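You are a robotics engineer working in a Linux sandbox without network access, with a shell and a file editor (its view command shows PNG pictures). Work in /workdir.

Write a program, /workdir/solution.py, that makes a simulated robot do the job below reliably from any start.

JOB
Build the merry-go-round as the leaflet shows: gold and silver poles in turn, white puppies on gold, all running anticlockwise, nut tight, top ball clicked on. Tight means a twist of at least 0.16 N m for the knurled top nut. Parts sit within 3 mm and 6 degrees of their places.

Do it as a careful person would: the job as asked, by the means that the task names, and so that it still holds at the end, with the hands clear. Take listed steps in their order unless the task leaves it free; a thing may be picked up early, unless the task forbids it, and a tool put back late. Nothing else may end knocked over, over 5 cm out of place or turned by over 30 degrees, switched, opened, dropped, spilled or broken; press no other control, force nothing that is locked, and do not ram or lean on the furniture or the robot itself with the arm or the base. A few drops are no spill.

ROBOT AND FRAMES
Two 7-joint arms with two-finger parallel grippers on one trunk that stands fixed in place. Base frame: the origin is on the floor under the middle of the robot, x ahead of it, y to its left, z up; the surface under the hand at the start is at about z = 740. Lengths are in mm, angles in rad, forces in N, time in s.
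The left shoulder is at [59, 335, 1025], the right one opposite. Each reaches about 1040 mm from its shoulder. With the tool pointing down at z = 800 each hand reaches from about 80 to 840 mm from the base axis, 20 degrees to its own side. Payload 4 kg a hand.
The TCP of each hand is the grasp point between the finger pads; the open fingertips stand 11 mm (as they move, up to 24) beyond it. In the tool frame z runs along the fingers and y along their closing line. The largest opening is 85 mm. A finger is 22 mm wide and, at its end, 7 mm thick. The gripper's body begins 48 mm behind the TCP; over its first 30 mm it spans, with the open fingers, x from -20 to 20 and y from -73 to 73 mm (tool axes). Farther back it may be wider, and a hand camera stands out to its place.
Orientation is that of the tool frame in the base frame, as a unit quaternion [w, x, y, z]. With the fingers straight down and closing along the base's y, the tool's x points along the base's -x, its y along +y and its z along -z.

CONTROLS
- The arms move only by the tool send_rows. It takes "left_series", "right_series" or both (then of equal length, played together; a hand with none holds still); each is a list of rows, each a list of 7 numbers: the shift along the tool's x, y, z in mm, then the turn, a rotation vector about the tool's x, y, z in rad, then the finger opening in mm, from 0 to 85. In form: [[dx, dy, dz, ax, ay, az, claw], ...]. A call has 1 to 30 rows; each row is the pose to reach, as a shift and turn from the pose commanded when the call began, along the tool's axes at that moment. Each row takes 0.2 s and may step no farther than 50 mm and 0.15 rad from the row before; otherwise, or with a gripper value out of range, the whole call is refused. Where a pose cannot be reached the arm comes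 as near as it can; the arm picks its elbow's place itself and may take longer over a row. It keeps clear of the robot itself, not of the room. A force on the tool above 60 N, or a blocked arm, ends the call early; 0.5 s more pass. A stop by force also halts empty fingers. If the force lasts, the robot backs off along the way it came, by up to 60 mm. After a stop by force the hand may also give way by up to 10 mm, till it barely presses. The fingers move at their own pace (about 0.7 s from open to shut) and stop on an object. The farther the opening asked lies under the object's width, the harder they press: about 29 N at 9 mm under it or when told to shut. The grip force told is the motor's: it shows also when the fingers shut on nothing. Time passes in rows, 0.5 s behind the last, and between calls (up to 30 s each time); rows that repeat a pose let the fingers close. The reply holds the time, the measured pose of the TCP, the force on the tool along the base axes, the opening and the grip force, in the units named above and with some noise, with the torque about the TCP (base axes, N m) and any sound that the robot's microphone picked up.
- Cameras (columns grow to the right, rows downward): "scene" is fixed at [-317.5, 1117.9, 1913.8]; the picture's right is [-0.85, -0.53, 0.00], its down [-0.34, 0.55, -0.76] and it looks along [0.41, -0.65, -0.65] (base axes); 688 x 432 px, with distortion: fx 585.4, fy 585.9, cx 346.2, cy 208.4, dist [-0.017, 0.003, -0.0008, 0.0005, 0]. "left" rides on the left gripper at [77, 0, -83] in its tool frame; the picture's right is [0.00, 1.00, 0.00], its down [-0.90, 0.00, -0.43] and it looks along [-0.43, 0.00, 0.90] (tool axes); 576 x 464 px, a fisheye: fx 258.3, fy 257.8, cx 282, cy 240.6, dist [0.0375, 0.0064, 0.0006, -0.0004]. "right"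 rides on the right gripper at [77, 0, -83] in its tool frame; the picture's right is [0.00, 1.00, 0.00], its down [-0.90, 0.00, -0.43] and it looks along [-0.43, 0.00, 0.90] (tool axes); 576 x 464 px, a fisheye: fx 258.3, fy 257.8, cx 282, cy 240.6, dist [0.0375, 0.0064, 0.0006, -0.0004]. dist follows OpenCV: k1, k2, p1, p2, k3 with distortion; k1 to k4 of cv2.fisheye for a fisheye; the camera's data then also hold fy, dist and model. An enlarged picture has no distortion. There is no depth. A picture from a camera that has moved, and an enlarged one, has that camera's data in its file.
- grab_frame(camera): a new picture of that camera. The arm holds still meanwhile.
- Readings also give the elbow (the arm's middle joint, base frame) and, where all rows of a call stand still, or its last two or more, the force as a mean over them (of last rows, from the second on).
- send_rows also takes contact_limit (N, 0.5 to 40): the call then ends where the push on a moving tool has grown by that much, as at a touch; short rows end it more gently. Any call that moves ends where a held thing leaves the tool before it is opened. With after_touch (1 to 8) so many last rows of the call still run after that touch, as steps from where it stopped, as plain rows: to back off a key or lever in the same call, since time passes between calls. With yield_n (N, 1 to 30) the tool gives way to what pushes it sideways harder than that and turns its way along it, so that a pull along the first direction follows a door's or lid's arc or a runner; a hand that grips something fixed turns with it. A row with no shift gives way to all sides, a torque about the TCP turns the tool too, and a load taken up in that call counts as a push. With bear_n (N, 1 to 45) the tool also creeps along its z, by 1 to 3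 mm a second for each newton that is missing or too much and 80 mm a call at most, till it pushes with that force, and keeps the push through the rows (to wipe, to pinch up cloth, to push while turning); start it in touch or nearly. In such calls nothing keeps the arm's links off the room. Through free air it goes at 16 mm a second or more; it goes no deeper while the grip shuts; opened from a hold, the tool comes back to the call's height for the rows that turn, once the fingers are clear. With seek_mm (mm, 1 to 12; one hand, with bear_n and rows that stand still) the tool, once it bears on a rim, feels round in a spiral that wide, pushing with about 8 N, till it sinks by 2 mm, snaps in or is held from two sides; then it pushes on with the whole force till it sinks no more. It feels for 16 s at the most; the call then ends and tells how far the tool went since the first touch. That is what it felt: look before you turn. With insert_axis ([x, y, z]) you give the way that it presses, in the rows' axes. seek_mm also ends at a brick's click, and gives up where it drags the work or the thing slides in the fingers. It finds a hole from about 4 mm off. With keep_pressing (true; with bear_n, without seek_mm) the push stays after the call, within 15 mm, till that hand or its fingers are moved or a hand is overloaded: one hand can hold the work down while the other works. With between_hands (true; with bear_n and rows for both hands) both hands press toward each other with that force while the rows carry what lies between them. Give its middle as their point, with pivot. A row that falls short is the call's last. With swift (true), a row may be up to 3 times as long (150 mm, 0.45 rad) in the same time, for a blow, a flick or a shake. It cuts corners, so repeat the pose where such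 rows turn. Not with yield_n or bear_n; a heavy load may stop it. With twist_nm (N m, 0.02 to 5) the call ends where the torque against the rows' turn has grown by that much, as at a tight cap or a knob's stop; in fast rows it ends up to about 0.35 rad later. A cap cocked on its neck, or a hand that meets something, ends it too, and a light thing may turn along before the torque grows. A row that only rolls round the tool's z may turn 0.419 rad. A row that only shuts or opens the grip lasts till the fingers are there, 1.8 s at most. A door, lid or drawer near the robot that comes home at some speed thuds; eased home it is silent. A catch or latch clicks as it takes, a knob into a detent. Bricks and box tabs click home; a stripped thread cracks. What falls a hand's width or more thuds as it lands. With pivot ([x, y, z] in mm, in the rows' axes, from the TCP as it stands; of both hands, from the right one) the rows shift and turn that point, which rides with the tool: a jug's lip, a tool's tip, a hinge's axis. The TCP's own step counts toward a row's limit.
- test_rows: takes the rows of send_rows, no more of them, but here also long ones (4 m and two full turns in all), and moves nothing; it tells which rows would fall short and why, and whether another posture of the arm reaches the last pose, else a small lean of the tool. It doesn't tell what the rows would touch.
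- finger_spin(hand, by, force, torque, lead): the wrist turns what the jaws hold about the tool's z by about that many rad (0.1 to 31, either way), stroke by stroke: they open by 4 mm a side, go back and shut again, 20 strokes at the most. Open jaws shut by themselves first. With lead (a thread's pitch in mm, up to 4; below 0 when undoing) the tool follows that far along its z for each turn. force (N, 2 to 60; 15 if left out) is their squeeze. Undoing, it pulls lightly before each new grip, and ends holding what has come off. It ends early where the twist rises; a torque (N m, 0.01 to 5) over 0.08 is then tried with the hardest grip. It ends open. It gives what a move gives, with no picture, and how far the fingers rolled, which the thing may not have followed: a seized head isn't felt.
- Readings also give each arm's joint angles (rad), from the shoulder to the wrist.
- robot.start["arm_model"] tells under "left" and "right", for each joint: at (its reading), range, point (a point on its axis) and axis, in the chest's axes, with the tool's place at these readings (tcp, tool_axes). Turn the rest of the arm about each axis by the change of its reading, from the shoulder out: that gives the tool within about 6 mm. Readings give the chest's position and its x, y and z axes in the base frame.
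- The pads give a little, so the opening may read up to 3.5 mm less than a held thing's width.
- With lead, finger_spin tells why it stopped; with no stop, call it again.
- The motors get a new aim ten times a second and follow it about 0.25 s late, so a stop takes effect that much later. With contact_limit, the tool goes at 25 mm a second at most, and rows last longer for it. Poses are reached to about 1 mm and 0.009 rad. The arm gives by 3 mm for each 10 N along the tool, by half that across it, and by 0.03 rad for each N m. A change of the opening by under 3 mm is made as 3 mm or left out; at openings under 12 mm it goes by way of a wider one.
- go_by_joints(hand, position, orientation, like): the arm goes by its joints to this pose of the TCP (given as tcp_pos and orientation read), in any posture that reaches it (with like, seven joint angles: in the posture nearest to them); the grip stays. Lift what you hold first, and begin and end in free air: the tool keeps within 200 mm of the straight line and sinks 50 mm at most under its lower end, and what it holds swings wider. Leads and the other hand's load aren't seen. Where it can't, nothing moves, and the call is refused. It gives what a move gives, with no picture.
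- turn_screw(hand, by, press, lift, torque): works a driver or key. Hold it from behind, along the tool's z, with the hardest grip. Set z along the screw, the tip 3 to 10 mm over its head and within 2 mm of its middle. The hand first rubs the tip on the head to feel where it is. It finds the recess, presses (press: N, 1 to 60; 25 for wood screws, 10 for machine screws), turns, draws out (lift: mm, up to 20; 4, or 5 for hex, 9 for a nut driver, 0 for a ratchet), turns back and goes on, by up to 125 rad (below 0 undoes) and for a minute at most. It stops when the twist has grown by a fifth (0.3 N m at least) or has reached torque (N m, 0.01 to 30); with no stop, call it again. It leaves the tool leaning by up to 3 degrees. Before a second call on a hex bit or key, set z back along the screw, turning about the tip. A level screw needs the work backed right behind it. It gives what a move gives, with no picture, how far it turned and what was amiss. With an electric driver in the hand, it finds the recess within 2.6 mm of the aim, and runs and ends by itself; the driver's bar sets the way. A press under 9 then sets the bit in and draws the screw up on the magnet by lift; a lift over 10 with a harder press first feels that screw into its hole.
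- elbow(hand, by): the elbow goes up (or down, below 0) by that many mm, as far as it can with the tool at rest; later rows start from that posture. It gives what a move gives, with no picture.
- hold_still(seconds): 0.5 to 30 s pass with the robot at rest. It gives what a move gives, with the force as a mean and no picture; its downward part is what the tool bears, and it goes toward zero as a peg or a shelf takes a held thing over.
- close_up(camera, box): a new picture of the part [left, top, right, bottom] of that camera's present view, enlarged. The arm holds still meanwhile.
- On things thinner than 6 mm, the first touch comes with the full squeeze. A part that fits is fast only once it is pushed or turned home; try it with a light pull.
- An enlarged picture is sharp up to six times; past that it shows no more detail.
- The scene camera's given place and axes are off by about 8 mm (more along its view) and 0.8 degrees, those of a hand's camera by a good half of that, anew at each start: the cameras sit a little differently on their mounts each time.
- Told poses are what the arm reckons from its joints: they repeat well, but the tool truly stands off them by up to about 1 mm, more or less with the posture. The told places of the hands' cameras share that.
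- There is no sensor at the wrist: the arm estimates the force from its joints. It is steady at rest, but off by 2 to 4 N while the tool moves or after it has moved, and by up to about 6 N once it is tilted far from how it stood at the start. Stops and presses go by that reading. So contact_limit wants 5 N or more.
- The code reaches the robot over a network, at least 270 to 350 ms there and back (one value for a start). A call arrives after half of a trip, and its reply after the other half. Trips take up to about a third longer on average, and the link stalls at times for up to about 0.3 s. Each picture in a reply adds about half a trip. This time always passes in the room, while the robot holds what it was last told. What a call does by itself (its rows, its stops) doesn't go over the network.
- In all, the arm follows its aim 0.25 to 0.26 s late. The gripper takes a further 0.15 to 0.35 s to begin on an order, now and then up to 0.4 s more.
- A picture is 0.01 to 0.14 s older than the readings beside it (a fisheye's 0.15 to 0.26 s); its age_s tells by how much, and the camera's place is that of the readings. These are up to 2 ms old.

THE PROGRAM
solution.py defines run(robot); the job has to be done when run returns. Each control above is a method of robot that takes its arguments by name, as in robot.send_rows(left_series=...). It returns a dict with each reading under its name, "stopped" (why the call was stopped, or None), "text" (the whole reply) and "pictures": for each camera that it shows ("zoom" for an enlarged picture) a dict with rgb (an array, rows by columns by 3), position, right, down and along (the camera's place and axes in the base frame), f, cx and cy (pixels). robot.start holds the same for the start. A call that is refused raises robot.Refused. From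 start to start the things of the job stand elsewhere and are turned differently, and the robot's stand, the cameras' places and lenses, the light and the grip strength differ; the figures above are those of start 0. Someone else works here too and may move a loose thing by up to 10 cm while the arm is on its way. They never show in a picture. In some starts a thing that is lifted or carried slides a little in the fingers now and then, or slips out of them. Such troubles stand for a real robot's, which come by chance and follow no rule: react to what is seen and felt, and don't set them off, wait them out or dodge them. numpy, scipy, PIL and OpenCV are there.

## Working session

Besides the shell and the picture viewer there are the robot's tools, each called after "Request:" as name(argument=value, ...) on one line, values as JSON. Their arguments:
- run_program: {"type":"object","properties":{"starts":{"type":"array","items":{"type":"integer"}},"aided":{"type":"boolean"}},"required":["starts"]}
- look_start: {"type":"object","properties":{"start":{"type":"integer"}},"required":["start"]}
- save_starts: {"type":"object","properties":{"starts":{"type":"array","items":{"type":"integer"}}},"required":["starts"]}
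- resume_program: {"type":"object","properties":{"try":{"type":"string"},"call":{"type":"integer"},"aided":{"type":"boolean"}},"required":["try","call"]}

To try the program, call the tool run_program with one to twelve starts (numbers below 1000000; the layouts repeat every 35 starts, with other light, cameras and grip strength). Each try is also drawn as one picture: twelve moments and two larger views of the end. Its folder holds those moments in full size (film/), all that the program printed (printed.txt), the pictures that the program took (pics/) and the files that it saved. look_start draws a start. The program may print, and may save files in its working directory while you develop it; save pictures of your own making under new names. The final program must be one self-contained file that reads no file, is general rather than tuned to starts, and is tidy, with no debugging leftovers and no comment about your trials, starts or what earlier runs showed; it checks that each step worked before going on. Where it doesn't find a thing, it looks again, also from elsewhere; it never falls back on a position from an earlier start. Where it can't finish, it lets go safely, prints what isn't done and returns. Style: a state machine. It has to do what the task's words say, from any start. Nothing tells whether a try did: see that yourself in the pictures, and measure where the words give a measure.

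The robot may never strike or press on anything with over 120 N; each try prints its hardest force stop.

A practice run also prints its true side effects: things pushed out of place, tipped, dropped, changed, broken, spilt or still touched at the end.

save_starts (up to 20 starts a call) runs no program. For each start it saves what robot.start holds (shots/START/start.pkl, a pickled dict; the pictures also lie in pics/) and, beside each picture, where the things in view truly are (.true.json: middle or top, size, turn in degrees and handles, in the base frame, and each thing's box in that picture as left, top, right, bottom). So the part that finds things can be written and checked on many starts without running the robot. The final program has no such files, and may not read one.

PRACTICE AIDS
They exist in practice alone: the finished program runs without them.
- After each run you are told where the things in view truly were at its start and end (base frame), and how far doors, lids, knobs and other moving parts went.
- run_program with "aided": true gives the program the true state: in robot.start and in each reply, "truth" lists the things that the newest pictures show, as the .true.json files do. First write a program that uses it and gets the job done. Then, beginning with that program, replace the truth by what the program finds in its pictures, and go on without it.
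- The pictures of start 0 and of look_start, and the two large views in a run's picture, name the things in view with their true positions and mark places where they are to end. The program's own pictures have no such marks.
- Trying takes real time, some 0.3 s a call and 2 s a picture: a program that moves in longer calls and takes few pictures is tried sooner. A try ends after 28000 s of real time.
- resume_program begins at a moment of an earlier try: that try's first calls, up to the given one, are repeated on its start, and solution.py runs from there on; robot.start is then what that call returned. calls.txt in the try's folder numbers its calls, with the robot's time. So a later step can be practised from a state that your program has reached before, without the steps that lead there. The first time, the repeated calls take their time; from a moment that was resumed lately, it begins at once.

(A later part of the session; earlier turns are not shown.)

Request:
run_program(starts=[7,0], aided=true)

```text
start 7: the program ran to its end; ended at 384 s after 178 calls; force stops 0; side effects: ride drum is still touched; picture: runs/009_start7/film.png
truly, at the start (base frame, mm): round red base middle [596.0, 51.0, 847.0], turned -168.0 degrees; white bearing ring middle [419.0, -204.0, 762.0], turned -90.0 degrees; teal turntable middle [593.0, 310.0, 772.0], turned -90.0 degrees; gold pole middle [473.0, -95.0, 806.0], turned -90.0 degrees; white wooden puppy middle [467.0, 387.0, 777.0], turned -90.0 degrees; silver pole middle [473.0, -133.0, 806.0], turned -90.0 degrees; brown wooden puppy middle [467.0, 309.0, 777.0], turned -90.0 degrees; gold pole middle [473.0, -209.0, 806.0], turned -90.0 degrees; white wooden puppy middle [467.0,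 231.0, 777.0], turned -90.0 degrees; silver pole middle [473.0, -171.0, 806.0], turned -90.0 degrees; brown wooden puppy middle [415.0, 387.0, 777.0], turned -90.0 degrees; gold pole middle [473.0, -247.0, 806.0], turned -90.0 degrees; white wooden puppy middle [415.0, 309.0, 777.0], turned -90.0 degrees; silver pole middle [473.0, -285.0, 806.0], turned -90.0 degrees; brown wooden puppy middle [415.0, 231.0, 777.0], turned -90.0 degrees; striped drum middle [419.0, -102.0, 780.0], turned -90.0 degrees
truly, at the end (base frame, mm): round red base middle [596.0, 51.0, 847.0], turned -168.0 degrees; white bearing ring middle [596.0, 51.0, 768.0], turned -63.0 degrees; teal turntable middle [596.0, 51.0, 786.0], turned -164.0 degrees; gold pole middle [473.0, -95.0, 806.0], turned -90.0 degrees; white wooden puppy middle [467.0, 387.0, 777.0], turned -90.0 degrees; silver pole middle [473.0, -133.0, 806.0], turned -90.0 degrees; brown wooden puppy middle [467.0, 309.0, 777.0], turned -90.0 degrees; gold pole middle [473.0, -209.0, 806.0], turned -90.0 degrees; white wooden puppy middle [467.0, 231.0, 777.0], turned -90.0 degrees; silver pole middle [473.0, -171.0, 806.0], turned -90.0 degrees; brown wooden puppy middle [415.0, 387.0, 777.0], turned -90.0 degrees; gold pole middle [473.0, -247.0, 806.0], turned -90.0 degrees; white wooden puppy middle [415.0, 309.0, 777.0], turned -90.0 degrees; silver pole middle [473.0, -285.0, 806.0], turned -90.0 degrees; brown wooden puppy middle [415.0, 231.0, 777.0], turned -90.0 degrees; striped drum middle [596.0, 51.0, 899.0], turned -72.0 degrees
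insert: the part sticks
left 18 t 383.6 real 320

start 0: the program ran to its end; ended at 179 s after 78 calls; force stops 0; side effects: none; picture: runs/009_start0/film.png
truly, at the start (base frame, mm): round red base middle [437.0, 11.0, 847.0], turned -108.0 degrees; white bearing ring middle [269.0, -254.0, 762.0], turned -90.0 degrees; teal turntable middle [443.0, 260.0, 772.0], turned -90.0 degrees; gold pole middle [323.0, -145.0, 806.0], turned -90.0 degrees; white wooden puppy middle [317.0, 337.0, 777.0], turned -90.0 degrees; silver pole middle [323.0, -183.0, 806.0], turned -90.0 degrees; brown wooden puppy middle [317.0, 259.0, 777.0], turned -90.0 degrees; gold pole middle [323.0, -259.0, 806.0], turned -90.0 degrees; white wooden puppy middle [317.0, 181.0, 777.0], turned -90.0 degrees; silver pole middle [323.0, -221.0, 806.0], turned -90.0 degrees; brown wooden puppy middle [265.0, 337.0, 777.0], turned -90.0 degrees; gold pole middle [323.0, -297.0, 806.0], turned -90.0 degrees; white wooden puppy middle [265.0, 259.0, 777.0], turned -90.0 degrees; silver pole middle [323.0, -335.0, 806.0], turned -90.0 degrees; brown wooden puppy middle [265.0, 181.0, 777.0], turned -90.0 degrees; striped drum middle [218.0, -64.0, 763.0], turned -164.0 degrees
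truly, at the end (base frame, mm): round red base middle [437.0, 11.0, 847.0], turned -108.0 degrees; white bearing ring middle [269.0, -254.0, 762.0], turned -90.0 degrees; teal turntable middle [443.0, 260.0, 772.0], turned -90.0 degrees; gold pole middle [323.0, -145.0, 806.0], turned -90.0 degrees; white wooden puppy middle [317.0, 337.0, 777.0], turned -90.0 degrees; silver pole middle [323.0, -183.0, 806.0], turned -90.0 degrees; brown wooden puppy middle [317.0, 259.0, 777.0], turned -90.0 degrees; gold pole middle [323.0, -259.0, 806.0], turned -90.0 degrees; white wooden puppy middle [317.0, 181.0, 777.0], turned -90.0 degrees; silver pole middle [323.0, -221.0, 806.0], turned -90.0 degrees; brown wooden puppy middle [265.0, 337.0, 777.0], turned -90.0 degrees; gold pole middle [323.0, -297.0, 806.0], turned -90.0 degrees; white wooden puppy middle [265.0, 259.0, 777.0], turned -90.0 degrees; silver pole middle [323.0, -335.0, 806.0], turned -90.0 degrees; brown wooden puppy middle [265.0, 181.0, 777.0], turned -90.0 degrees; striped drum middle [218.0, -64.0, 763.0], turned -164.0 degrees
choose: the bearing ring cannot be gripped
left 20 t 178.2 real 149
```

```bash
cd /workdir/runs; for d in 009*; do echo $d; cat $d/log.txt | cut -c1-700; done
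```

```text
009_start0
[0 t=0 real=0] survey bearing ring
[28 t=56 real=55] calibrate bearing ring
   calibrate 8 q 0.72 [ 269.4 -254.   755.5] [ 2.92 -1.18  3.43] [-0.46 -0.77 -0.47]
   calibrate 8 q 0.63 [443.  260.  756.8] [3.46 1.36 9.39] [-0.    0.11 -0.19]
[78 t=178 real=130] take_stock bearing ring
    [('leaflet', [667, 1, 875]), ('pole tray', [387, -239, 759]), ('puppy tray', [386, 261, 759]), ('base', [438, 12, 850]), ('turntable', [444, 261, 770]), ('canopy', [443, -221, 782]), ('bearing ring', [269, -254, 760]), ('drum', [220, -63, 762]), ('spacer', [270, -207, 774]), ('top ball', [307, -392, 752]), ('nut', [422, -348, 762]), ('bead', [412, -402, 747]), ('gold pole', [325, -296, 806]), ('silver pole', [325, -334, 806]), ('gold pole', [325, -258, 806]), ('silver pole', [325, -182, 806]), ('gold pole', [325, -144, 806]), ('silver pole', [325, -220, 806]), ('white puppy', [318, 182, 777]), ('brown puppy', [318, 260, 777]), ('white puppy', [318, 338, 777]), ('brown puppy', [266, 182, 
[78 t=178 real=148] choose bearing ring
009_start7
[0 t=0 real=0] survey bearing ring
[28 t=56 real=52] calibrate bearing ring
   calibrate 8 q 0.95 [ 418.3 -203.5  756.9] [-1.25 -1.68 -4.15] [-0.22  0.04  0.2 ]
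   calibrate 8 q 0.83 [592.9 310.7 757.6] [ 0.98  1.18 -1.3 ] [-0.28  0.17  0.01]
[78 t=170 real=126] take_stock bearing ring
    [('leaflet', [814, 49, 875]), ('pole tray', [535, -188, 758]), ('puppy tray', [536, 311, 759]), ('base', [596, 52, 850]), ('turntable', [594, 311, 771]), ('canopy', [591, -170, 781]), ('bearing ring', [418, -204, 761]), ('drum', [419, -101, 780]), ('spacer', [419, -157, 774]), ('top ball', [412, -334, 752]), ('nut', [612, -327, 744]), ('bead', [419, -247, 765]), ('gold pole', [473, -245, 805]), ('silver pole', [473, -283, 805]), ('gold pole', [473, -207, 805]), ('silver pole', [473, -169, 805]), ('gold pole', [473, -93, 805]), ('silver pole', [473, -131, 805]), ('white puppy', [468, 388, 777]), ('brown puppy', [416, 388, 777]), ('white puppy', [468, 232, 777]), ('brown puppy', [416, 232,
[78 t=170 real=140] choose bearing ring
[80 t=193 real=152] inspect bearing ring
   fit#1 q=0.99 at [ 417.8 -202.7  761.8] d=[ 0.49 -0.17  0.39] rot=[ 0.78 -0.08  0.73] lean=0.8
   fit#2 q=0.99 at [ 417.8 -202.8  761.9] d=[-0.   -0.07  0.01] rot=[ 0.01 -0.   -0.01] lean=0.0
[86 t=204 real=161] grasp bearing ring
   pick right tilt 35 yaw 66 open 50 cost 1.68
   fit#3 q=0.96 at [ 417.4 -202.9  761.6] d=[-0.35 -0.1  -0.3 ] rot=[ 0.02 -0.   -0.  ] lean=0.0
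   fit#4 q=0.82 at [ 417.5 -203.   803.5] d=[ 0.06  0.39 -0.05] rot=[-0.09 -0.53  0.06] lean=0.6
[94 t=219 real=171] aim bearing ring
   fit#5 q=0.90 at [594.4  51.8 938.9] d=[ 0.22  0.06 -1.06] rot=[ 0. -0. -0.] lean=0.0
[101 t=232 real=183] insert bearing ring
   fit#6 q=0.94 at [594.3  51.8 967. ] d=[-0.29  0.21  0.21] rot=[ 0.09  1.11 -0.07] lean=1.1
[109 t=249 real=197] release bearing ring
[111 t=253 real=200] check bearing ring
   fit#7 q=1.00 at [594.7  51.9 767.4] d=[0.2  0.04 0.02] rot=[ 0.    0.02 -0.02] lean=0.0
[112 t=253 real=201] choose turntable
[115 t=261 real=206] inspect turntable
   fit#8 q=0.85 at [593.  310.4 771.6] d=[-0.67 -0.84  0.58] rot=[-0.03  0.02  0.08] lean=0.0
   fit#9 q=0.86 at [593.  310.4 771.7] d=[-0.03 -0.03  0.04] rot=[-0.    0.    0.01] lean=0.0
[121 t=275 real=217] grasp turntable
   pick left tilt 36 yaw 60 open 44 cost -0.24
   fit#10 q=0.94 at [592.9 310.3 771.5] d=[-0.06 -0.03 -0.14] rot=[-0.01 -0.    0.01] lean=0.0
   fit#11 q=0.91 at [592.6 310.3 815.5] d=[0.12 0.14 0.1 ] rot=[-0.1  -0.3  -0.19] lean=0.3
[129 t=288 real=227] aim turntable
   fit#12 q=0.97 at [595.8  51.3 940.1] d=[0.05 0.23 1.26] rot=[ 0.  0. -0.] lean=0.0
[136 t=299 real=238] insert turntable
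   fit#13 q=0.88 at [596.1  51.6 978.9] d=[-0.01  0.08 -0.05] rot=[-0.05  0.   -0.08] lean=0.1
[144 t=316 real=257] release turntable
[146 t=321 real=260] check turntable
   fit#14 q=0.97 at [596.1  51.5 786.3] d=[ 0.12  0.13 -0.39] rot=[0.04 0.05 0.51] lean=0.0
[147 t=321 real=261] choose drum
[147 t=321 real=262] inspect drum
   fit#15 q=0.96 at [ 419.  -101.6  780.2] d=[0.56 0.06 0.27] rot=[-0.3   0.11 -0.  ] lean=0.3
   fit#16 q=0.97 at [ 419.1 -101.5  780.2] d=[0.03 0.03 0.04] rot=[-0.  0.  0.] lean=0.0
[156 t=346 real=280] grasp drum
   pick left tilt 38 yaw -75 open 60 cost 1.99
   fit#17 q=0.97 at [ 418.8 -101.6  780.2] d=[-0.24 -0.09 -0.01] rot=[-0.03 -0.   -0.  ] lean=0.0
   fit#18 q=0.95 at [ 419.8 -101.9  821.7] d=[-0.73  0.18 -0.14] rot=[ 0.07  0.27 -0.05] lean=0.4
[164 t=362 real=294] aim drum
   fit#19 q=0.96 at [595.8  51.2 940.3] d=[-0.05 -0.14  0.19] rot=[-0.  0. -0.] lean=0.0
[171 t=372 real=305] insert drum
   fit#20 q=0.43 at [595.3  51.1 983.4] d=[0.57 0.03 0.62] rot=[-0.01 -0.41  0.  ] lean=0.6
   call 178 send_rows stopped=stopped in row 13 (left hand): the force on the tool changed by as much as was asked; the commanded pose now lies on the row's line, as far along as the tool got {}  left: F=[0.9, 0.4, 2.7] w=45.1 p=[592.2, 56.8, 915.7]
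```

```bash
cd /workdir; ls; wc -l dev/src/*.py dev/*.py; cat dev/src/00_header.py dev/src/10_geometry.py dev/src/15_arm.py
```

```text
dev
pics
runs
shots
solution.py
start0
    13 dev/src/00_header.py
   288 dev/src/10_geometry.py
   119 dev/src/15_arm.py
   117 dev/src/20_parts.py
   248 dev/src/30_vision.py
   182 dev/src/50_hand.py
    99 dev/src/55_find.py
   139 dev/src/60_plan.py
   285 dev/src/70_job.py
     5 dev/build.py
    15 dev/cal1.py
    18 dev/cal2.py
    30 dev/col1.py
    99 dev/core0.py
    12 dev/dims.py
    39 dev/dims2.py
    34 dev/dims3.py
    81 dev/dv.py
    10 dev/grip1.py
    79 dev/harness.py
    74 dev/lib0.py
    17 dev/mont.py
    23 dev/ortho0.py
  1506 dev/prog.py
    12 dev/showlog.py
    10 dev/summ.py
     6 dev/t1.py
    18 dev/t2.py
    11 dev/t3.py
    20 dev/t4.py
    22 dev/t_arm.py
     7 dev/t_c.py
     4 dev/t_show.py
  3642 total
"""Builds the puppy merry-go-round as its leaflet shows.

Every part has a geometric model. The hand cameras find the parts by colour and then measure them by
fitting the models' edges to close pictures. Grips, views and paths are chosen by testing a model of
the gripper against those of the things. The class Job at the end is the state machine.
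"""
import functools
import itertools
from collections import Counter, namedtuple

import cv2
import numpy as np
from scipy.spatial.transform import Rotation
# ---------------------------------------------------------------- geometry

X, Y, Z = np.eye(3)
RED, TEAL, GOLD, WHITE, BROWN, WOOD, GREEN, PLAIN, STRIPED = range(9)


def unit(v):
    v = np.asarray(v, float)
    return v / np.maximum(np.linalg.norm(v, axis=-1, keepdims=True), 1e-9)


def turn(axis, angle):
    return Rotation.from_rotvec(np.asarray(axis, float) * angle).as_matrix()


def rotvec(R):
    return Rotation.from_matrix(R).as_rotvec()


def orthonormal(R):
    return Rotation.from_matrix(R).as_matrix()


def pose(p=(0, 0, 0), R=np.eye(3)):
    T = np.eye(4)
    T[:3, :3], T[:3, 3] = R, p
    return T


def inverse(T):
    return pose(-T[:3, :3].T @ T[:3, 3], T[:3, :3].T)


def carry(T, points):
    return np.asarray(points, float) @ T[:3, :3].T + T[:3, 3]


def shifted(T, by):
    return pose(T[:3, 3] + by, T[:3, :3])


def angle_between(a, b):
    return float(np.arccos(np.clip(unit(a) @ unit(b), -1, 1)))


def least_turn(a, b):
    """The shortest rotation that takes direction a to direction b."""
    axis = np.cross(a, b)
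    if np.linalg.norm(axis) < 1e-9:
        axis = np.cross(a, X if abs(a[0]) < 0.9 else Y)
    return turn(unit(axis), angle_between(a, b))


def heading(v):
    return float(np.arctan2(v[1], v[0]))


def wrap(angle, period=2 * np.pi):
    return (angle + period / 2) % period - period / 2


def flat(angle):
    return np.array([np.cos(angle), np.sin(angle), 0.0])


def thin_out(count, most):
    return np.unique(np.linspace(0, count - 1, min(count, most)).astype(int))


def steps(low, high, size):
    count = max(1, round((high - low) / size))
    return low + (np.arange(count) + 0.5) * (high - low) / count


def samples(*columns):
    return np.stack(np.broadcast_arrays(*columns), 1)


class Outline:
    """A closed polygon with its signed distance field."""
    CELL, MARGIN = 0.25, 24.0

    def __init__(self, corners):
        self.corners = np.array(corners, float)
        ahead = np.roll(self.corners, -1, axis=0)
        if (self.corners[:, 0] * ahead[:, 1] - self.corners[:, 1] * ahead[:, 0]).sum() < 0:
            self.corners = self.corners[::-1]
        self.sides = np.roll(self.corners, -1, axis=0) - self.corners
        self.normals = unit(self.sides[:, ::-1] * [1, -1])
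        self.low, self.high = self.corners.min(0) - self.MARGIN, self.corners.max(0) + self.MARGIN
        width, height = np.ceil((self.high - self.low) / self.CELL).astype(int) + 1
        mask = np.zeros((height, width), np.uint8)
        cv2.fillPoly(mask, [np.round((self.corners - self.low) / self.CELL * 16).astype(np.int32)], 1, shift=4)
        outside = cv2.distanceTransform(1 - mask, cv2.DIST_L2, 5)
        inside = cv2.distanceTransform(mask, cv2.DIST_L2, 5)
        self.field = (outside - inside + mask) * self.CELL

    def about_axis(self):
        """For the profile of a solid body: one that has no side along the axis."""
        return Outline([(r or -30, z) for r, z in self.corners]) if self.corners[:, 0].min() == 0 else self

    def distance(self, u, v):
        cu, cv = np.clip(u, self.low[0], self.high[0]), np.clip(v, self.low[1], self.high[1])
        near = self.field[((cv - self.low[1]) / self.CELL + 0.5).astype(int),
                          ((cu - self.low[0]) / self.CELL + 0.5).astype(int)]
        return near + np.hypot(u - cu, v - cv)

    def walk(self, spacing):
        """Points along the sides, each with the number of its side."""
        counts = np.maximum(1, np.round(np.linalg.norm(self.sides, axis=1) / spacing)).astype(int)
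        side = np.repeat(np.arange(len(counts)), counts)
        share = np.concatenate([(np.arange(n) + 0.5) / n for n in counts])
        return self.corners[side] + self.sides[side] * share[:, None], side


class Shape:
    """A rigid body: distance fields, edge samples and coloured surface samples.

    An edge sample is a point, its tangent and the normals of its two faces; a surface sample is a
    point and its normal.
    """

    def __init__(self, fields, edges, skin, colours):
        self.fields, self.edges, self.skin, self.colours = fields, edges, skin, colours
        points = skin[:, 0]
        self.middle, self.half = (points.max(0) + points.min(0)) / 2, (points.max(0) - points.min(0)) / 2
        self.radius = np.linalg.norm(points - self.middle, axis=1).max() + 2

    def __add__(self, other):
        return Shape(self.fields + other.fields, np.concatenate([self.edges, other.edges]),
                     np.concatenate([self.skin, other.skin]), np.concatenate([self.colours, other.colours]))

    def at(self, T):
        def move(samples):
            moved = samples @ T[:3, :3].T
            moved[:, 0] += T[:3, 3]
            return moved
        back = inverse(T)
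        return Shape([(field, frame @ back) for field, frame in self.fields],
                     move(self.edges), move(self.skin), self.colours)

    def painted(self, colour, where):
        """The same body with another colour on the surface points that `where` picks."""
        return Shape(self.fields, self.edges, self.skin, np.where(where(*self.skin[:, 0].T), colour, self.colours))

    def only(self, where):
        """The same body, to be looked for only by the edges and surface points that `where` picks."""
        return Shape(self.fields, self.edges[where(*self.edges[:, 0].T)], *[a[where(*self.skin[:, 0].T)] for a in (self.skin, self.colours)])

    def plain(self):
        """The same body, as an obstacle that is not looked for."""
        return Shape(self.fields, self.edges[:0], self.skin, np.full(len(self.skin), PLAIN))

    def distance(self, points):
        return np.min([field(carry(frame, points)) for field, frame in self.fields], axis=0)

    def hides(self, points, eye):
        """Which of the points lie behind this body, seen from the eye."""
        way = unit(eye - points)
        along = ((self.middle - points) * way).sum(1)
        miss = np.linalg.norm(points + along[:, None] * way - self.middle, axis=1)
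        hidden = np.zeros(len(points), bool)
        travelled = np.maximum(0.8, along - self.radius)
        end = np.minimum(along + self.radius, np.linalg.norm(eye - points, axis=1) - 30)
        live = np.flatnonzero((miss < self.radius) & (travelled < end))
        for step in range(30):
            if not len(live):
                break
            gap = self.distance(points[live] + way[live] * travelled[live, None])
            hidden[live] = gap < -0.3
            travelled[live] += np.maximum(gap, 0.8 + 0.1 * step)
            live = live[~hidden[live] & (travelled[live] < end[live])]
        return hidden

    def contour(self, eye, most):
        """Edge points seen from the eye, the direction across each, and which ones are silhouette."""
        point, tangent, first, second = self.edges.transpose(1, 0, 2)
        sight = eye - point
        a, b = (first * sight).sum(1) > 0, (second * sight).sum(1) > 0
        crease = (first * second).sum(1) < np.cos(0.5)
        pick = np.flatnonzero((a != b) | (crease & a))
        pick = pick[thin_out(len(pick), 2 * most)]
        pick = pick[~self.hides(point[pick] + 0.3 * unit(first[pick] + second[pick]), eye)]
        pick = pick[thin_out(len(pick), most)]
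        across = unit(np.cross(tangent[pick], sight[pick]))
        across *= np.where((across * (first[pick] + second[pick])).sum(1) < 0, -1, 1)[:, None]
        return point[pick], across, (a != b)[pick]

    def face(self, eye, most):
        """Surface points well seen from the eye, with their colours."""
        point, normal = self.skin.transpose(1, 0, 2)
        pick = np.flatnonzero((normal * unit(eye - point)).sum(1) > 0.35)
        pick = np.random.default_rng(0).permutation(pick)[:2 * most]
        pick = pick[~self.hides(point[pick] + 0.3 * normal[pick], eye)][:most]
        return point[pick], self.colours[pick]


def lathe(profile, colour=PLAIN, spacing=2.0):
    """A body turned about z from a closed profile of (radius, height) corners."""
    outline = Outline(profile)
    section = outline.about_axis()

    def ring(vector, angles):
        return np.c_[vector[0] * np.cos(angles), vector[0] * np.sin(angles), np.full(len(angles), vector[1])]

    def spread(radius):
        return np.linspace(0, 2 * np.pi, int(max(12, 2 * np.pi * radius / spacing)), endpoint=False)

    edges, skin = [], []
    for k, corner in enumerate(outline.corners):
        if corner[0] > 0:
            angles = spread(1.5 * corner[0])
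            edges.append(np.stack([ring(corner, angles), ring((1, 0), angles + np.pi / 2),
                                   ring(outline.normals[k - 1], angles), ring(outline.normals[k], angles)], 1))
    angles = np.linspace(0, 2 * np.pi, 72, endpoint=False)
    for point, k in zip(*outline.walk(spacing / 1.5)):
        if point[0] > 0 and outline.normals[k, 0] > 0.1:
            edges.append(np.stack([ring(point, angles), ring(unit(outline.sides[k]), angles),
                                   ring(outline.normals[k], angles - np.pi / 72),
                                   ring(outline.normals[k], angles + np.pi / 72)], 1))
    for point, k in zip(*outline.walk(spacing)):
        if point[0] > 0:
            skin.append(np.stack([ring(point, spread(point[0])), ring(outline.normals[k], spread(point[0]))], 1))
    skin = np.concatenate(skin)
    return Shape([(lambda p: section.distance(np.hypot(p[:, 0], p[:, 1]), p[:, 2]), np.eye(4))],
                 np.concatenate(edges), skin, np.full(len(skin), colour))


def square(profile, colour=PLAIN, spacing=1.5):
    """A body of square section about z from a closed profile of (half width, height) corners."""
    outline = Outline(profile)
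    section = outline.about_axis()
    edges, skin = [], []
    for k, (half, z) in enumerate(outline.corners):
        if half > 0:
            (r0, z0), (r1, z1) = outline.normals[k - 1], outline.normals[k]
            edges.append(samples(samples(half, steps(-half, half, spacing / 1.5), z), Y, [r0, 0, z0], [r1, 0, z1]))
    for (half, z), k in zip(*outline.walk(spacing)):
        if half > 0:
            (dr, dz), (nr, nz) = outline.sides[k], outline.normals[k]
            edges.append(np.array([[[half, half, z], unit([dr, dr, dz]), [nr, 0, nz], [0, nr, nz]]]))
            skin.append(samples(samples(half, steps(-half, half, spacing), z), [nr, 0, nz]))
    edges, skin = (np.concatenate([np.concatenate(side) @ turn(Z, k * np.pi / 2) for k in range(4)]) for side in (edges, skin))
    return Shape([(lambda p: section.distance(np.abs(p[:, :2]).max(1), p[:, 2]), np.eye(4))],
                 edges, skin, np.full(len(skin), colour))


def prism(corners, half_width, colour=PLAIN, spacing=2.0):
    """A body drawn out along y from an outline of (x, z) corners."""
    outline = Outline(corners)

    def lift(points, y):
        points = np.atleast_2d(points)
        return np.stack(np.broadcast_arrays(points[:, 0], y, points[:, 1]), 1)

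    def field(p):
        across, along = outline.distance(p[:, 0], p[:, 2]), np.abs(p[:, 1]) - half_width
        return np.hypot(np.maximum(across, 0), np.maximum(along, 0)) + np.minimum(np.maximum(across, along), 0)

    (x0, z0), (x1, z1) = outline.corners.min(0), outline.corners.max(0)
    grid = np.stack(np.meshgrid(steps(x0, x1, spacing), steps(z0, z1, spacing)), -1).reshape(-1, 2)
    grid = grid[outline.distance(*grid.T) < 0]
    rim, side = outline.walk(spacing / 1.5)
    edges, skin = [], []
    for sign in (-1, 1):
        edges.append(samples(lift(rim, sign * half_width), lift(unit(outline.sides[side]), 0),
                             lift(outline.normals[side], 0), sign * Y))
        skin.append(samples(lift(grid, sign * half_width), sign * Y))
    for y in steps(-half_width, half_width, spacing / 1.5):
        edges.append(samples(lift(outline.corners, y), Y, lift(np.roll(outline.normals, 1, 0), 0),
                             lift(outline.normals, 0)))
    rim, side = outline.walk(spacing)
    for y in steps(-half_width, half_width, spacing):
        skin.append(samples(lift(rim, y), lift(outline.normals[side], 0)))
    skin = np.concatenate(skin)
    return Shape([(field, np.eye(4))], np.concatenate(edges), skin, np.full(len(skin), colour))


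def block(half_x, half_y, bottom, top, colour=PLAIN, spacing=2.0):
    return prism([(-half_x, bottom), (half_x, bottom), (half_x, top), (-half_x, top)], half_y, colour, spacing)


def tube(bore, radius, bottom, top, colour=PLAIN, spacing=2.0):
    return lathe([(bore, bottom), (radius, bottom), (radius, top), (bore, top)], colour, spacing)


def joined(shapes):
    return functools.reduce(Shape.__add__, shapes)
# ---------------------------------------------------------------- arms

LENS = pose([76.8, 0, -82.7], turn(Y, -np.radians(25.5)) @ turn(Z, np.pi / 2))


def tool_axes(yaw, tilt=0.0):
    """Fingers down and the camera toward the robot, then tilted (the camera rises) and turned."""
    return turn(Z, yaw) @ np.diag([-1.0, 1, -1]) @ turn(Y, tilt)


def fingertip(opening):
    """How far the fingertips stand beyond the TCP."""
    return np.sqrt(57.5 ** 2 - (opening / 2 - 5.7) ** 2) - 33


def bar(start, end, half_x, half_thickness, spacing):
    """A link with blunt ends between two (y, z) points of the tool frame."""
    start, end = np.array([0, *start]), np.array([0, *end])
    length, t = np.linalg.norm(end - start), half_thickness
    corners = [(-t, -0.4 * t), (-0.4 * t, -t), (0.4 * t, -t), (t, -0.4 * t)]
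    corners += [(-x, length - z) for x, z in corners]
    along = unit(end - start)
    return prism(corners, half_x, spacing=spacing).at(pose(start, np.column_stack([np.cross(X, along), X, along])))


@functools.cache
def gripper_body():
    palm = prism([(-20, -48), (20, -48), (41, -80), (41, -100), (-41, -100), (-41, -80)], 20, spacing=5)
    wrist = lathe([(0, -76), (20, -76), (32, -93), (39, -95), (39, -142), (46, -150), (46, -356), (0, -356)], spacing=9)
    return (palm.at(pose(R=turn(Z, np.pi / 2))) + wrist + block(12, 21, -123, -82, spacing=4).at(pose([-37, 0, 0]))
            + block(18, 17, -30, -4, spacing=5).at(LENS) + prism([(37, -128), (37, -113), (70, -98), (70, -113)], 12, spacing=6)
            + block(24, 47, -176, -128, spacing=8).at(pose([59, 0, 0])))


@functools.cache
def gripper(opening):
    """The whole hand in the tool frame, at an opening in whole mm."""
    pad, tip = opening / 2, fingertip(opening)
    knuckle = (55 + 7 * opening / 85, -63 - 24 * opening / 85)
    finger = (block(11, 3.75, tip - 37.5, tip, spacing=2.5).at(pose([0, pad + 3.75, 0]))
              + block(9, 3, tip - 40, tip - 5, spacing=3).at(pose([0, pad + 10, 0]))
              + bar((13.2, -77), (pad + 7.5, tip - 45), 19.5, 6.5, 4)
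              + bar((pad + 25.5, tip - 51), knuckle, 13.5, 6.5, 4)
              + bar((pad + 9, tip - 44), (pad + 25.5, tip - 51), 13.5, 6, 5)
              + bar((30, -83), knuckle, 13.5, 6.5, 6))
    return gripper_body() + finger + finger.at(pose(R=turn(Z, np.pi)))


class Arm:
    """The kinematics of one arm, from the robot's own model of it."""
    SWIVELS = np.radians(np.arange(-84, 85, 7.0))

    def __init__(self, model, chest):
        self.rest, (self.low, self.high) = np.array(model['at']), np.array(model['range']).T
        self.points, self.axes = carry(chest, model['point']), unit(model['axis']) @ chest[:3, :3].T
        self.tool = chest @ pose(model['tcp'], orthonormal(np.transpose(model['tool_axes'])))
        self.shoulder, elbow, wrist = self.points[1::2]
        self.side = np.sign(self.shoulder[1])
        self.upper, self.lower, self.hand = np.linalg.norm(np.diff([self.shoulder, elbow, wrist, self.tool[:3, 3]], axis=0), axis=1)
        rough = self.chain(unit(elbow - self.shoulder)[None], unit(wrist - elbow)[None], self.tool)
        self.signs = np.sign((rough[0, 1:-1] * self.axes).sum(1))
        rough[0, 1:-1] = self.axes * self.signs[:, None]
        self.rest_twists = self.twists(rough)[0]

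    @staticmethod
    def chain(upper, lower, tool):
        first = unit(np.cross(Z, upper))
        first *= np.where(first[:, 1:2] < 0, -1, 1)
        return np.stack(np.broadcast_arrays(Y, Z, first, upper, unit(np.cross(upper, lower)), lower,
                                            unit(np.cross(lower, tool[:3, 2])), tool[:3, 2], tool[:3, 1]), 1)

    @staticmethod
    def twists(chain):
        before, axis, after = chain[:, :-2], chain[:, 1:-1], chain[:, 2:]
        return np.arctan2((np.cross(before, after) * axis).sum(-1), (before * after).sum(-1))

    def forward(self, angles):
        """The tool's pose and the places of shoulder, elbow and wrist."""
        T, joints = np.eye(4), []
        for point, axis, angle in zip(self.points, self.axes, angles - self.rest):
            joints.append(carry(T, point))
            R = turn(axis, angle)
            T = T @ pose(point - R @ point, R)
        return T @ self.tool, np.array(joints[1::2])

    def postures(self, T):
        """For each swivel of the elbow, joint angles near those that give the pose, and their strain."""
        wrist = T[:3, 3] - self.hand * T[:3, 2]
        span, way = np.linalg.norm(wrist - self.shoulder), unit(wrist - self.shoulder)
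        along = (span ** 2 + self.upper ** 2 - self.lower ** 2) / (2 * span)
        if not self.upper - self.lower < span < self.upper + self.lower - 12:
            return np.zeros((len(self.SWIVELS), 7)), np.full(len(self.SWIVELS), np.inf)
        up = unit(Z - way * way[2])
        out = np.outer(np.cos(self.SWIVELS), up) + np.outer(np.sin(self.SWIVELS), np.cross(way, up))
        elbow = self.shoulder + along * way + np.sqrt(self.upper ** 2 - along ** 2) * out
        twists = self.twists(self.chain(unit(elbow - self.shoulder), unit(wrist - elbow), T))
        angles = wrap(self.rest + self.signs * (twists - self.rest_twists))
        room = np.minimum(angles - self.low, self.high - angles)
        inward = self.side * (self.shoulder[1] - elbow[:, 1])
        strain = (3 * np.exp(-room / 0.18).sum(1) + 0.6 * self.SWIVELS ** 2 + 0.1 * angles[:, 0] ** 2
                  + (np.maximum(inward, 0) / 200) ** 2)
        return angles, np.where((room.min(1) > 0.09) & (elbow[:, 2] > 1080), strain, np.inf)

    def posture(self, poses, now=None):
        """The easiest joint angles for the first pose from which the others follow, and the strain."""
        angles, strains = zip(*map(self.postures, poses))
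        strain = np.max(strains, axis=0)
        for before, after in zip(angles, angles[1:]):
            strain[np.abs(after - before)[:, 3:].max(1) > 1.6] = np.inf
        if now is not None:
            strain = strain + 0.25 * np.abs(angles[0] - now).max(1)
        return angles[0][strain.argmin()], strain.min()

    def nearest(self, T, now):
        """The joint angles for the pose that lie nearest to the present ones, if any lie near."""
        angles, _ = self.postures(T)
        usable = ((angles > self.low) & (angles < self.high)).all(1)
        gap = np.where(usable, np.abs(angles - now).max(1), np.inf)
        return angles[gap.argmin()] if gap.min() < 1.4 else None
```

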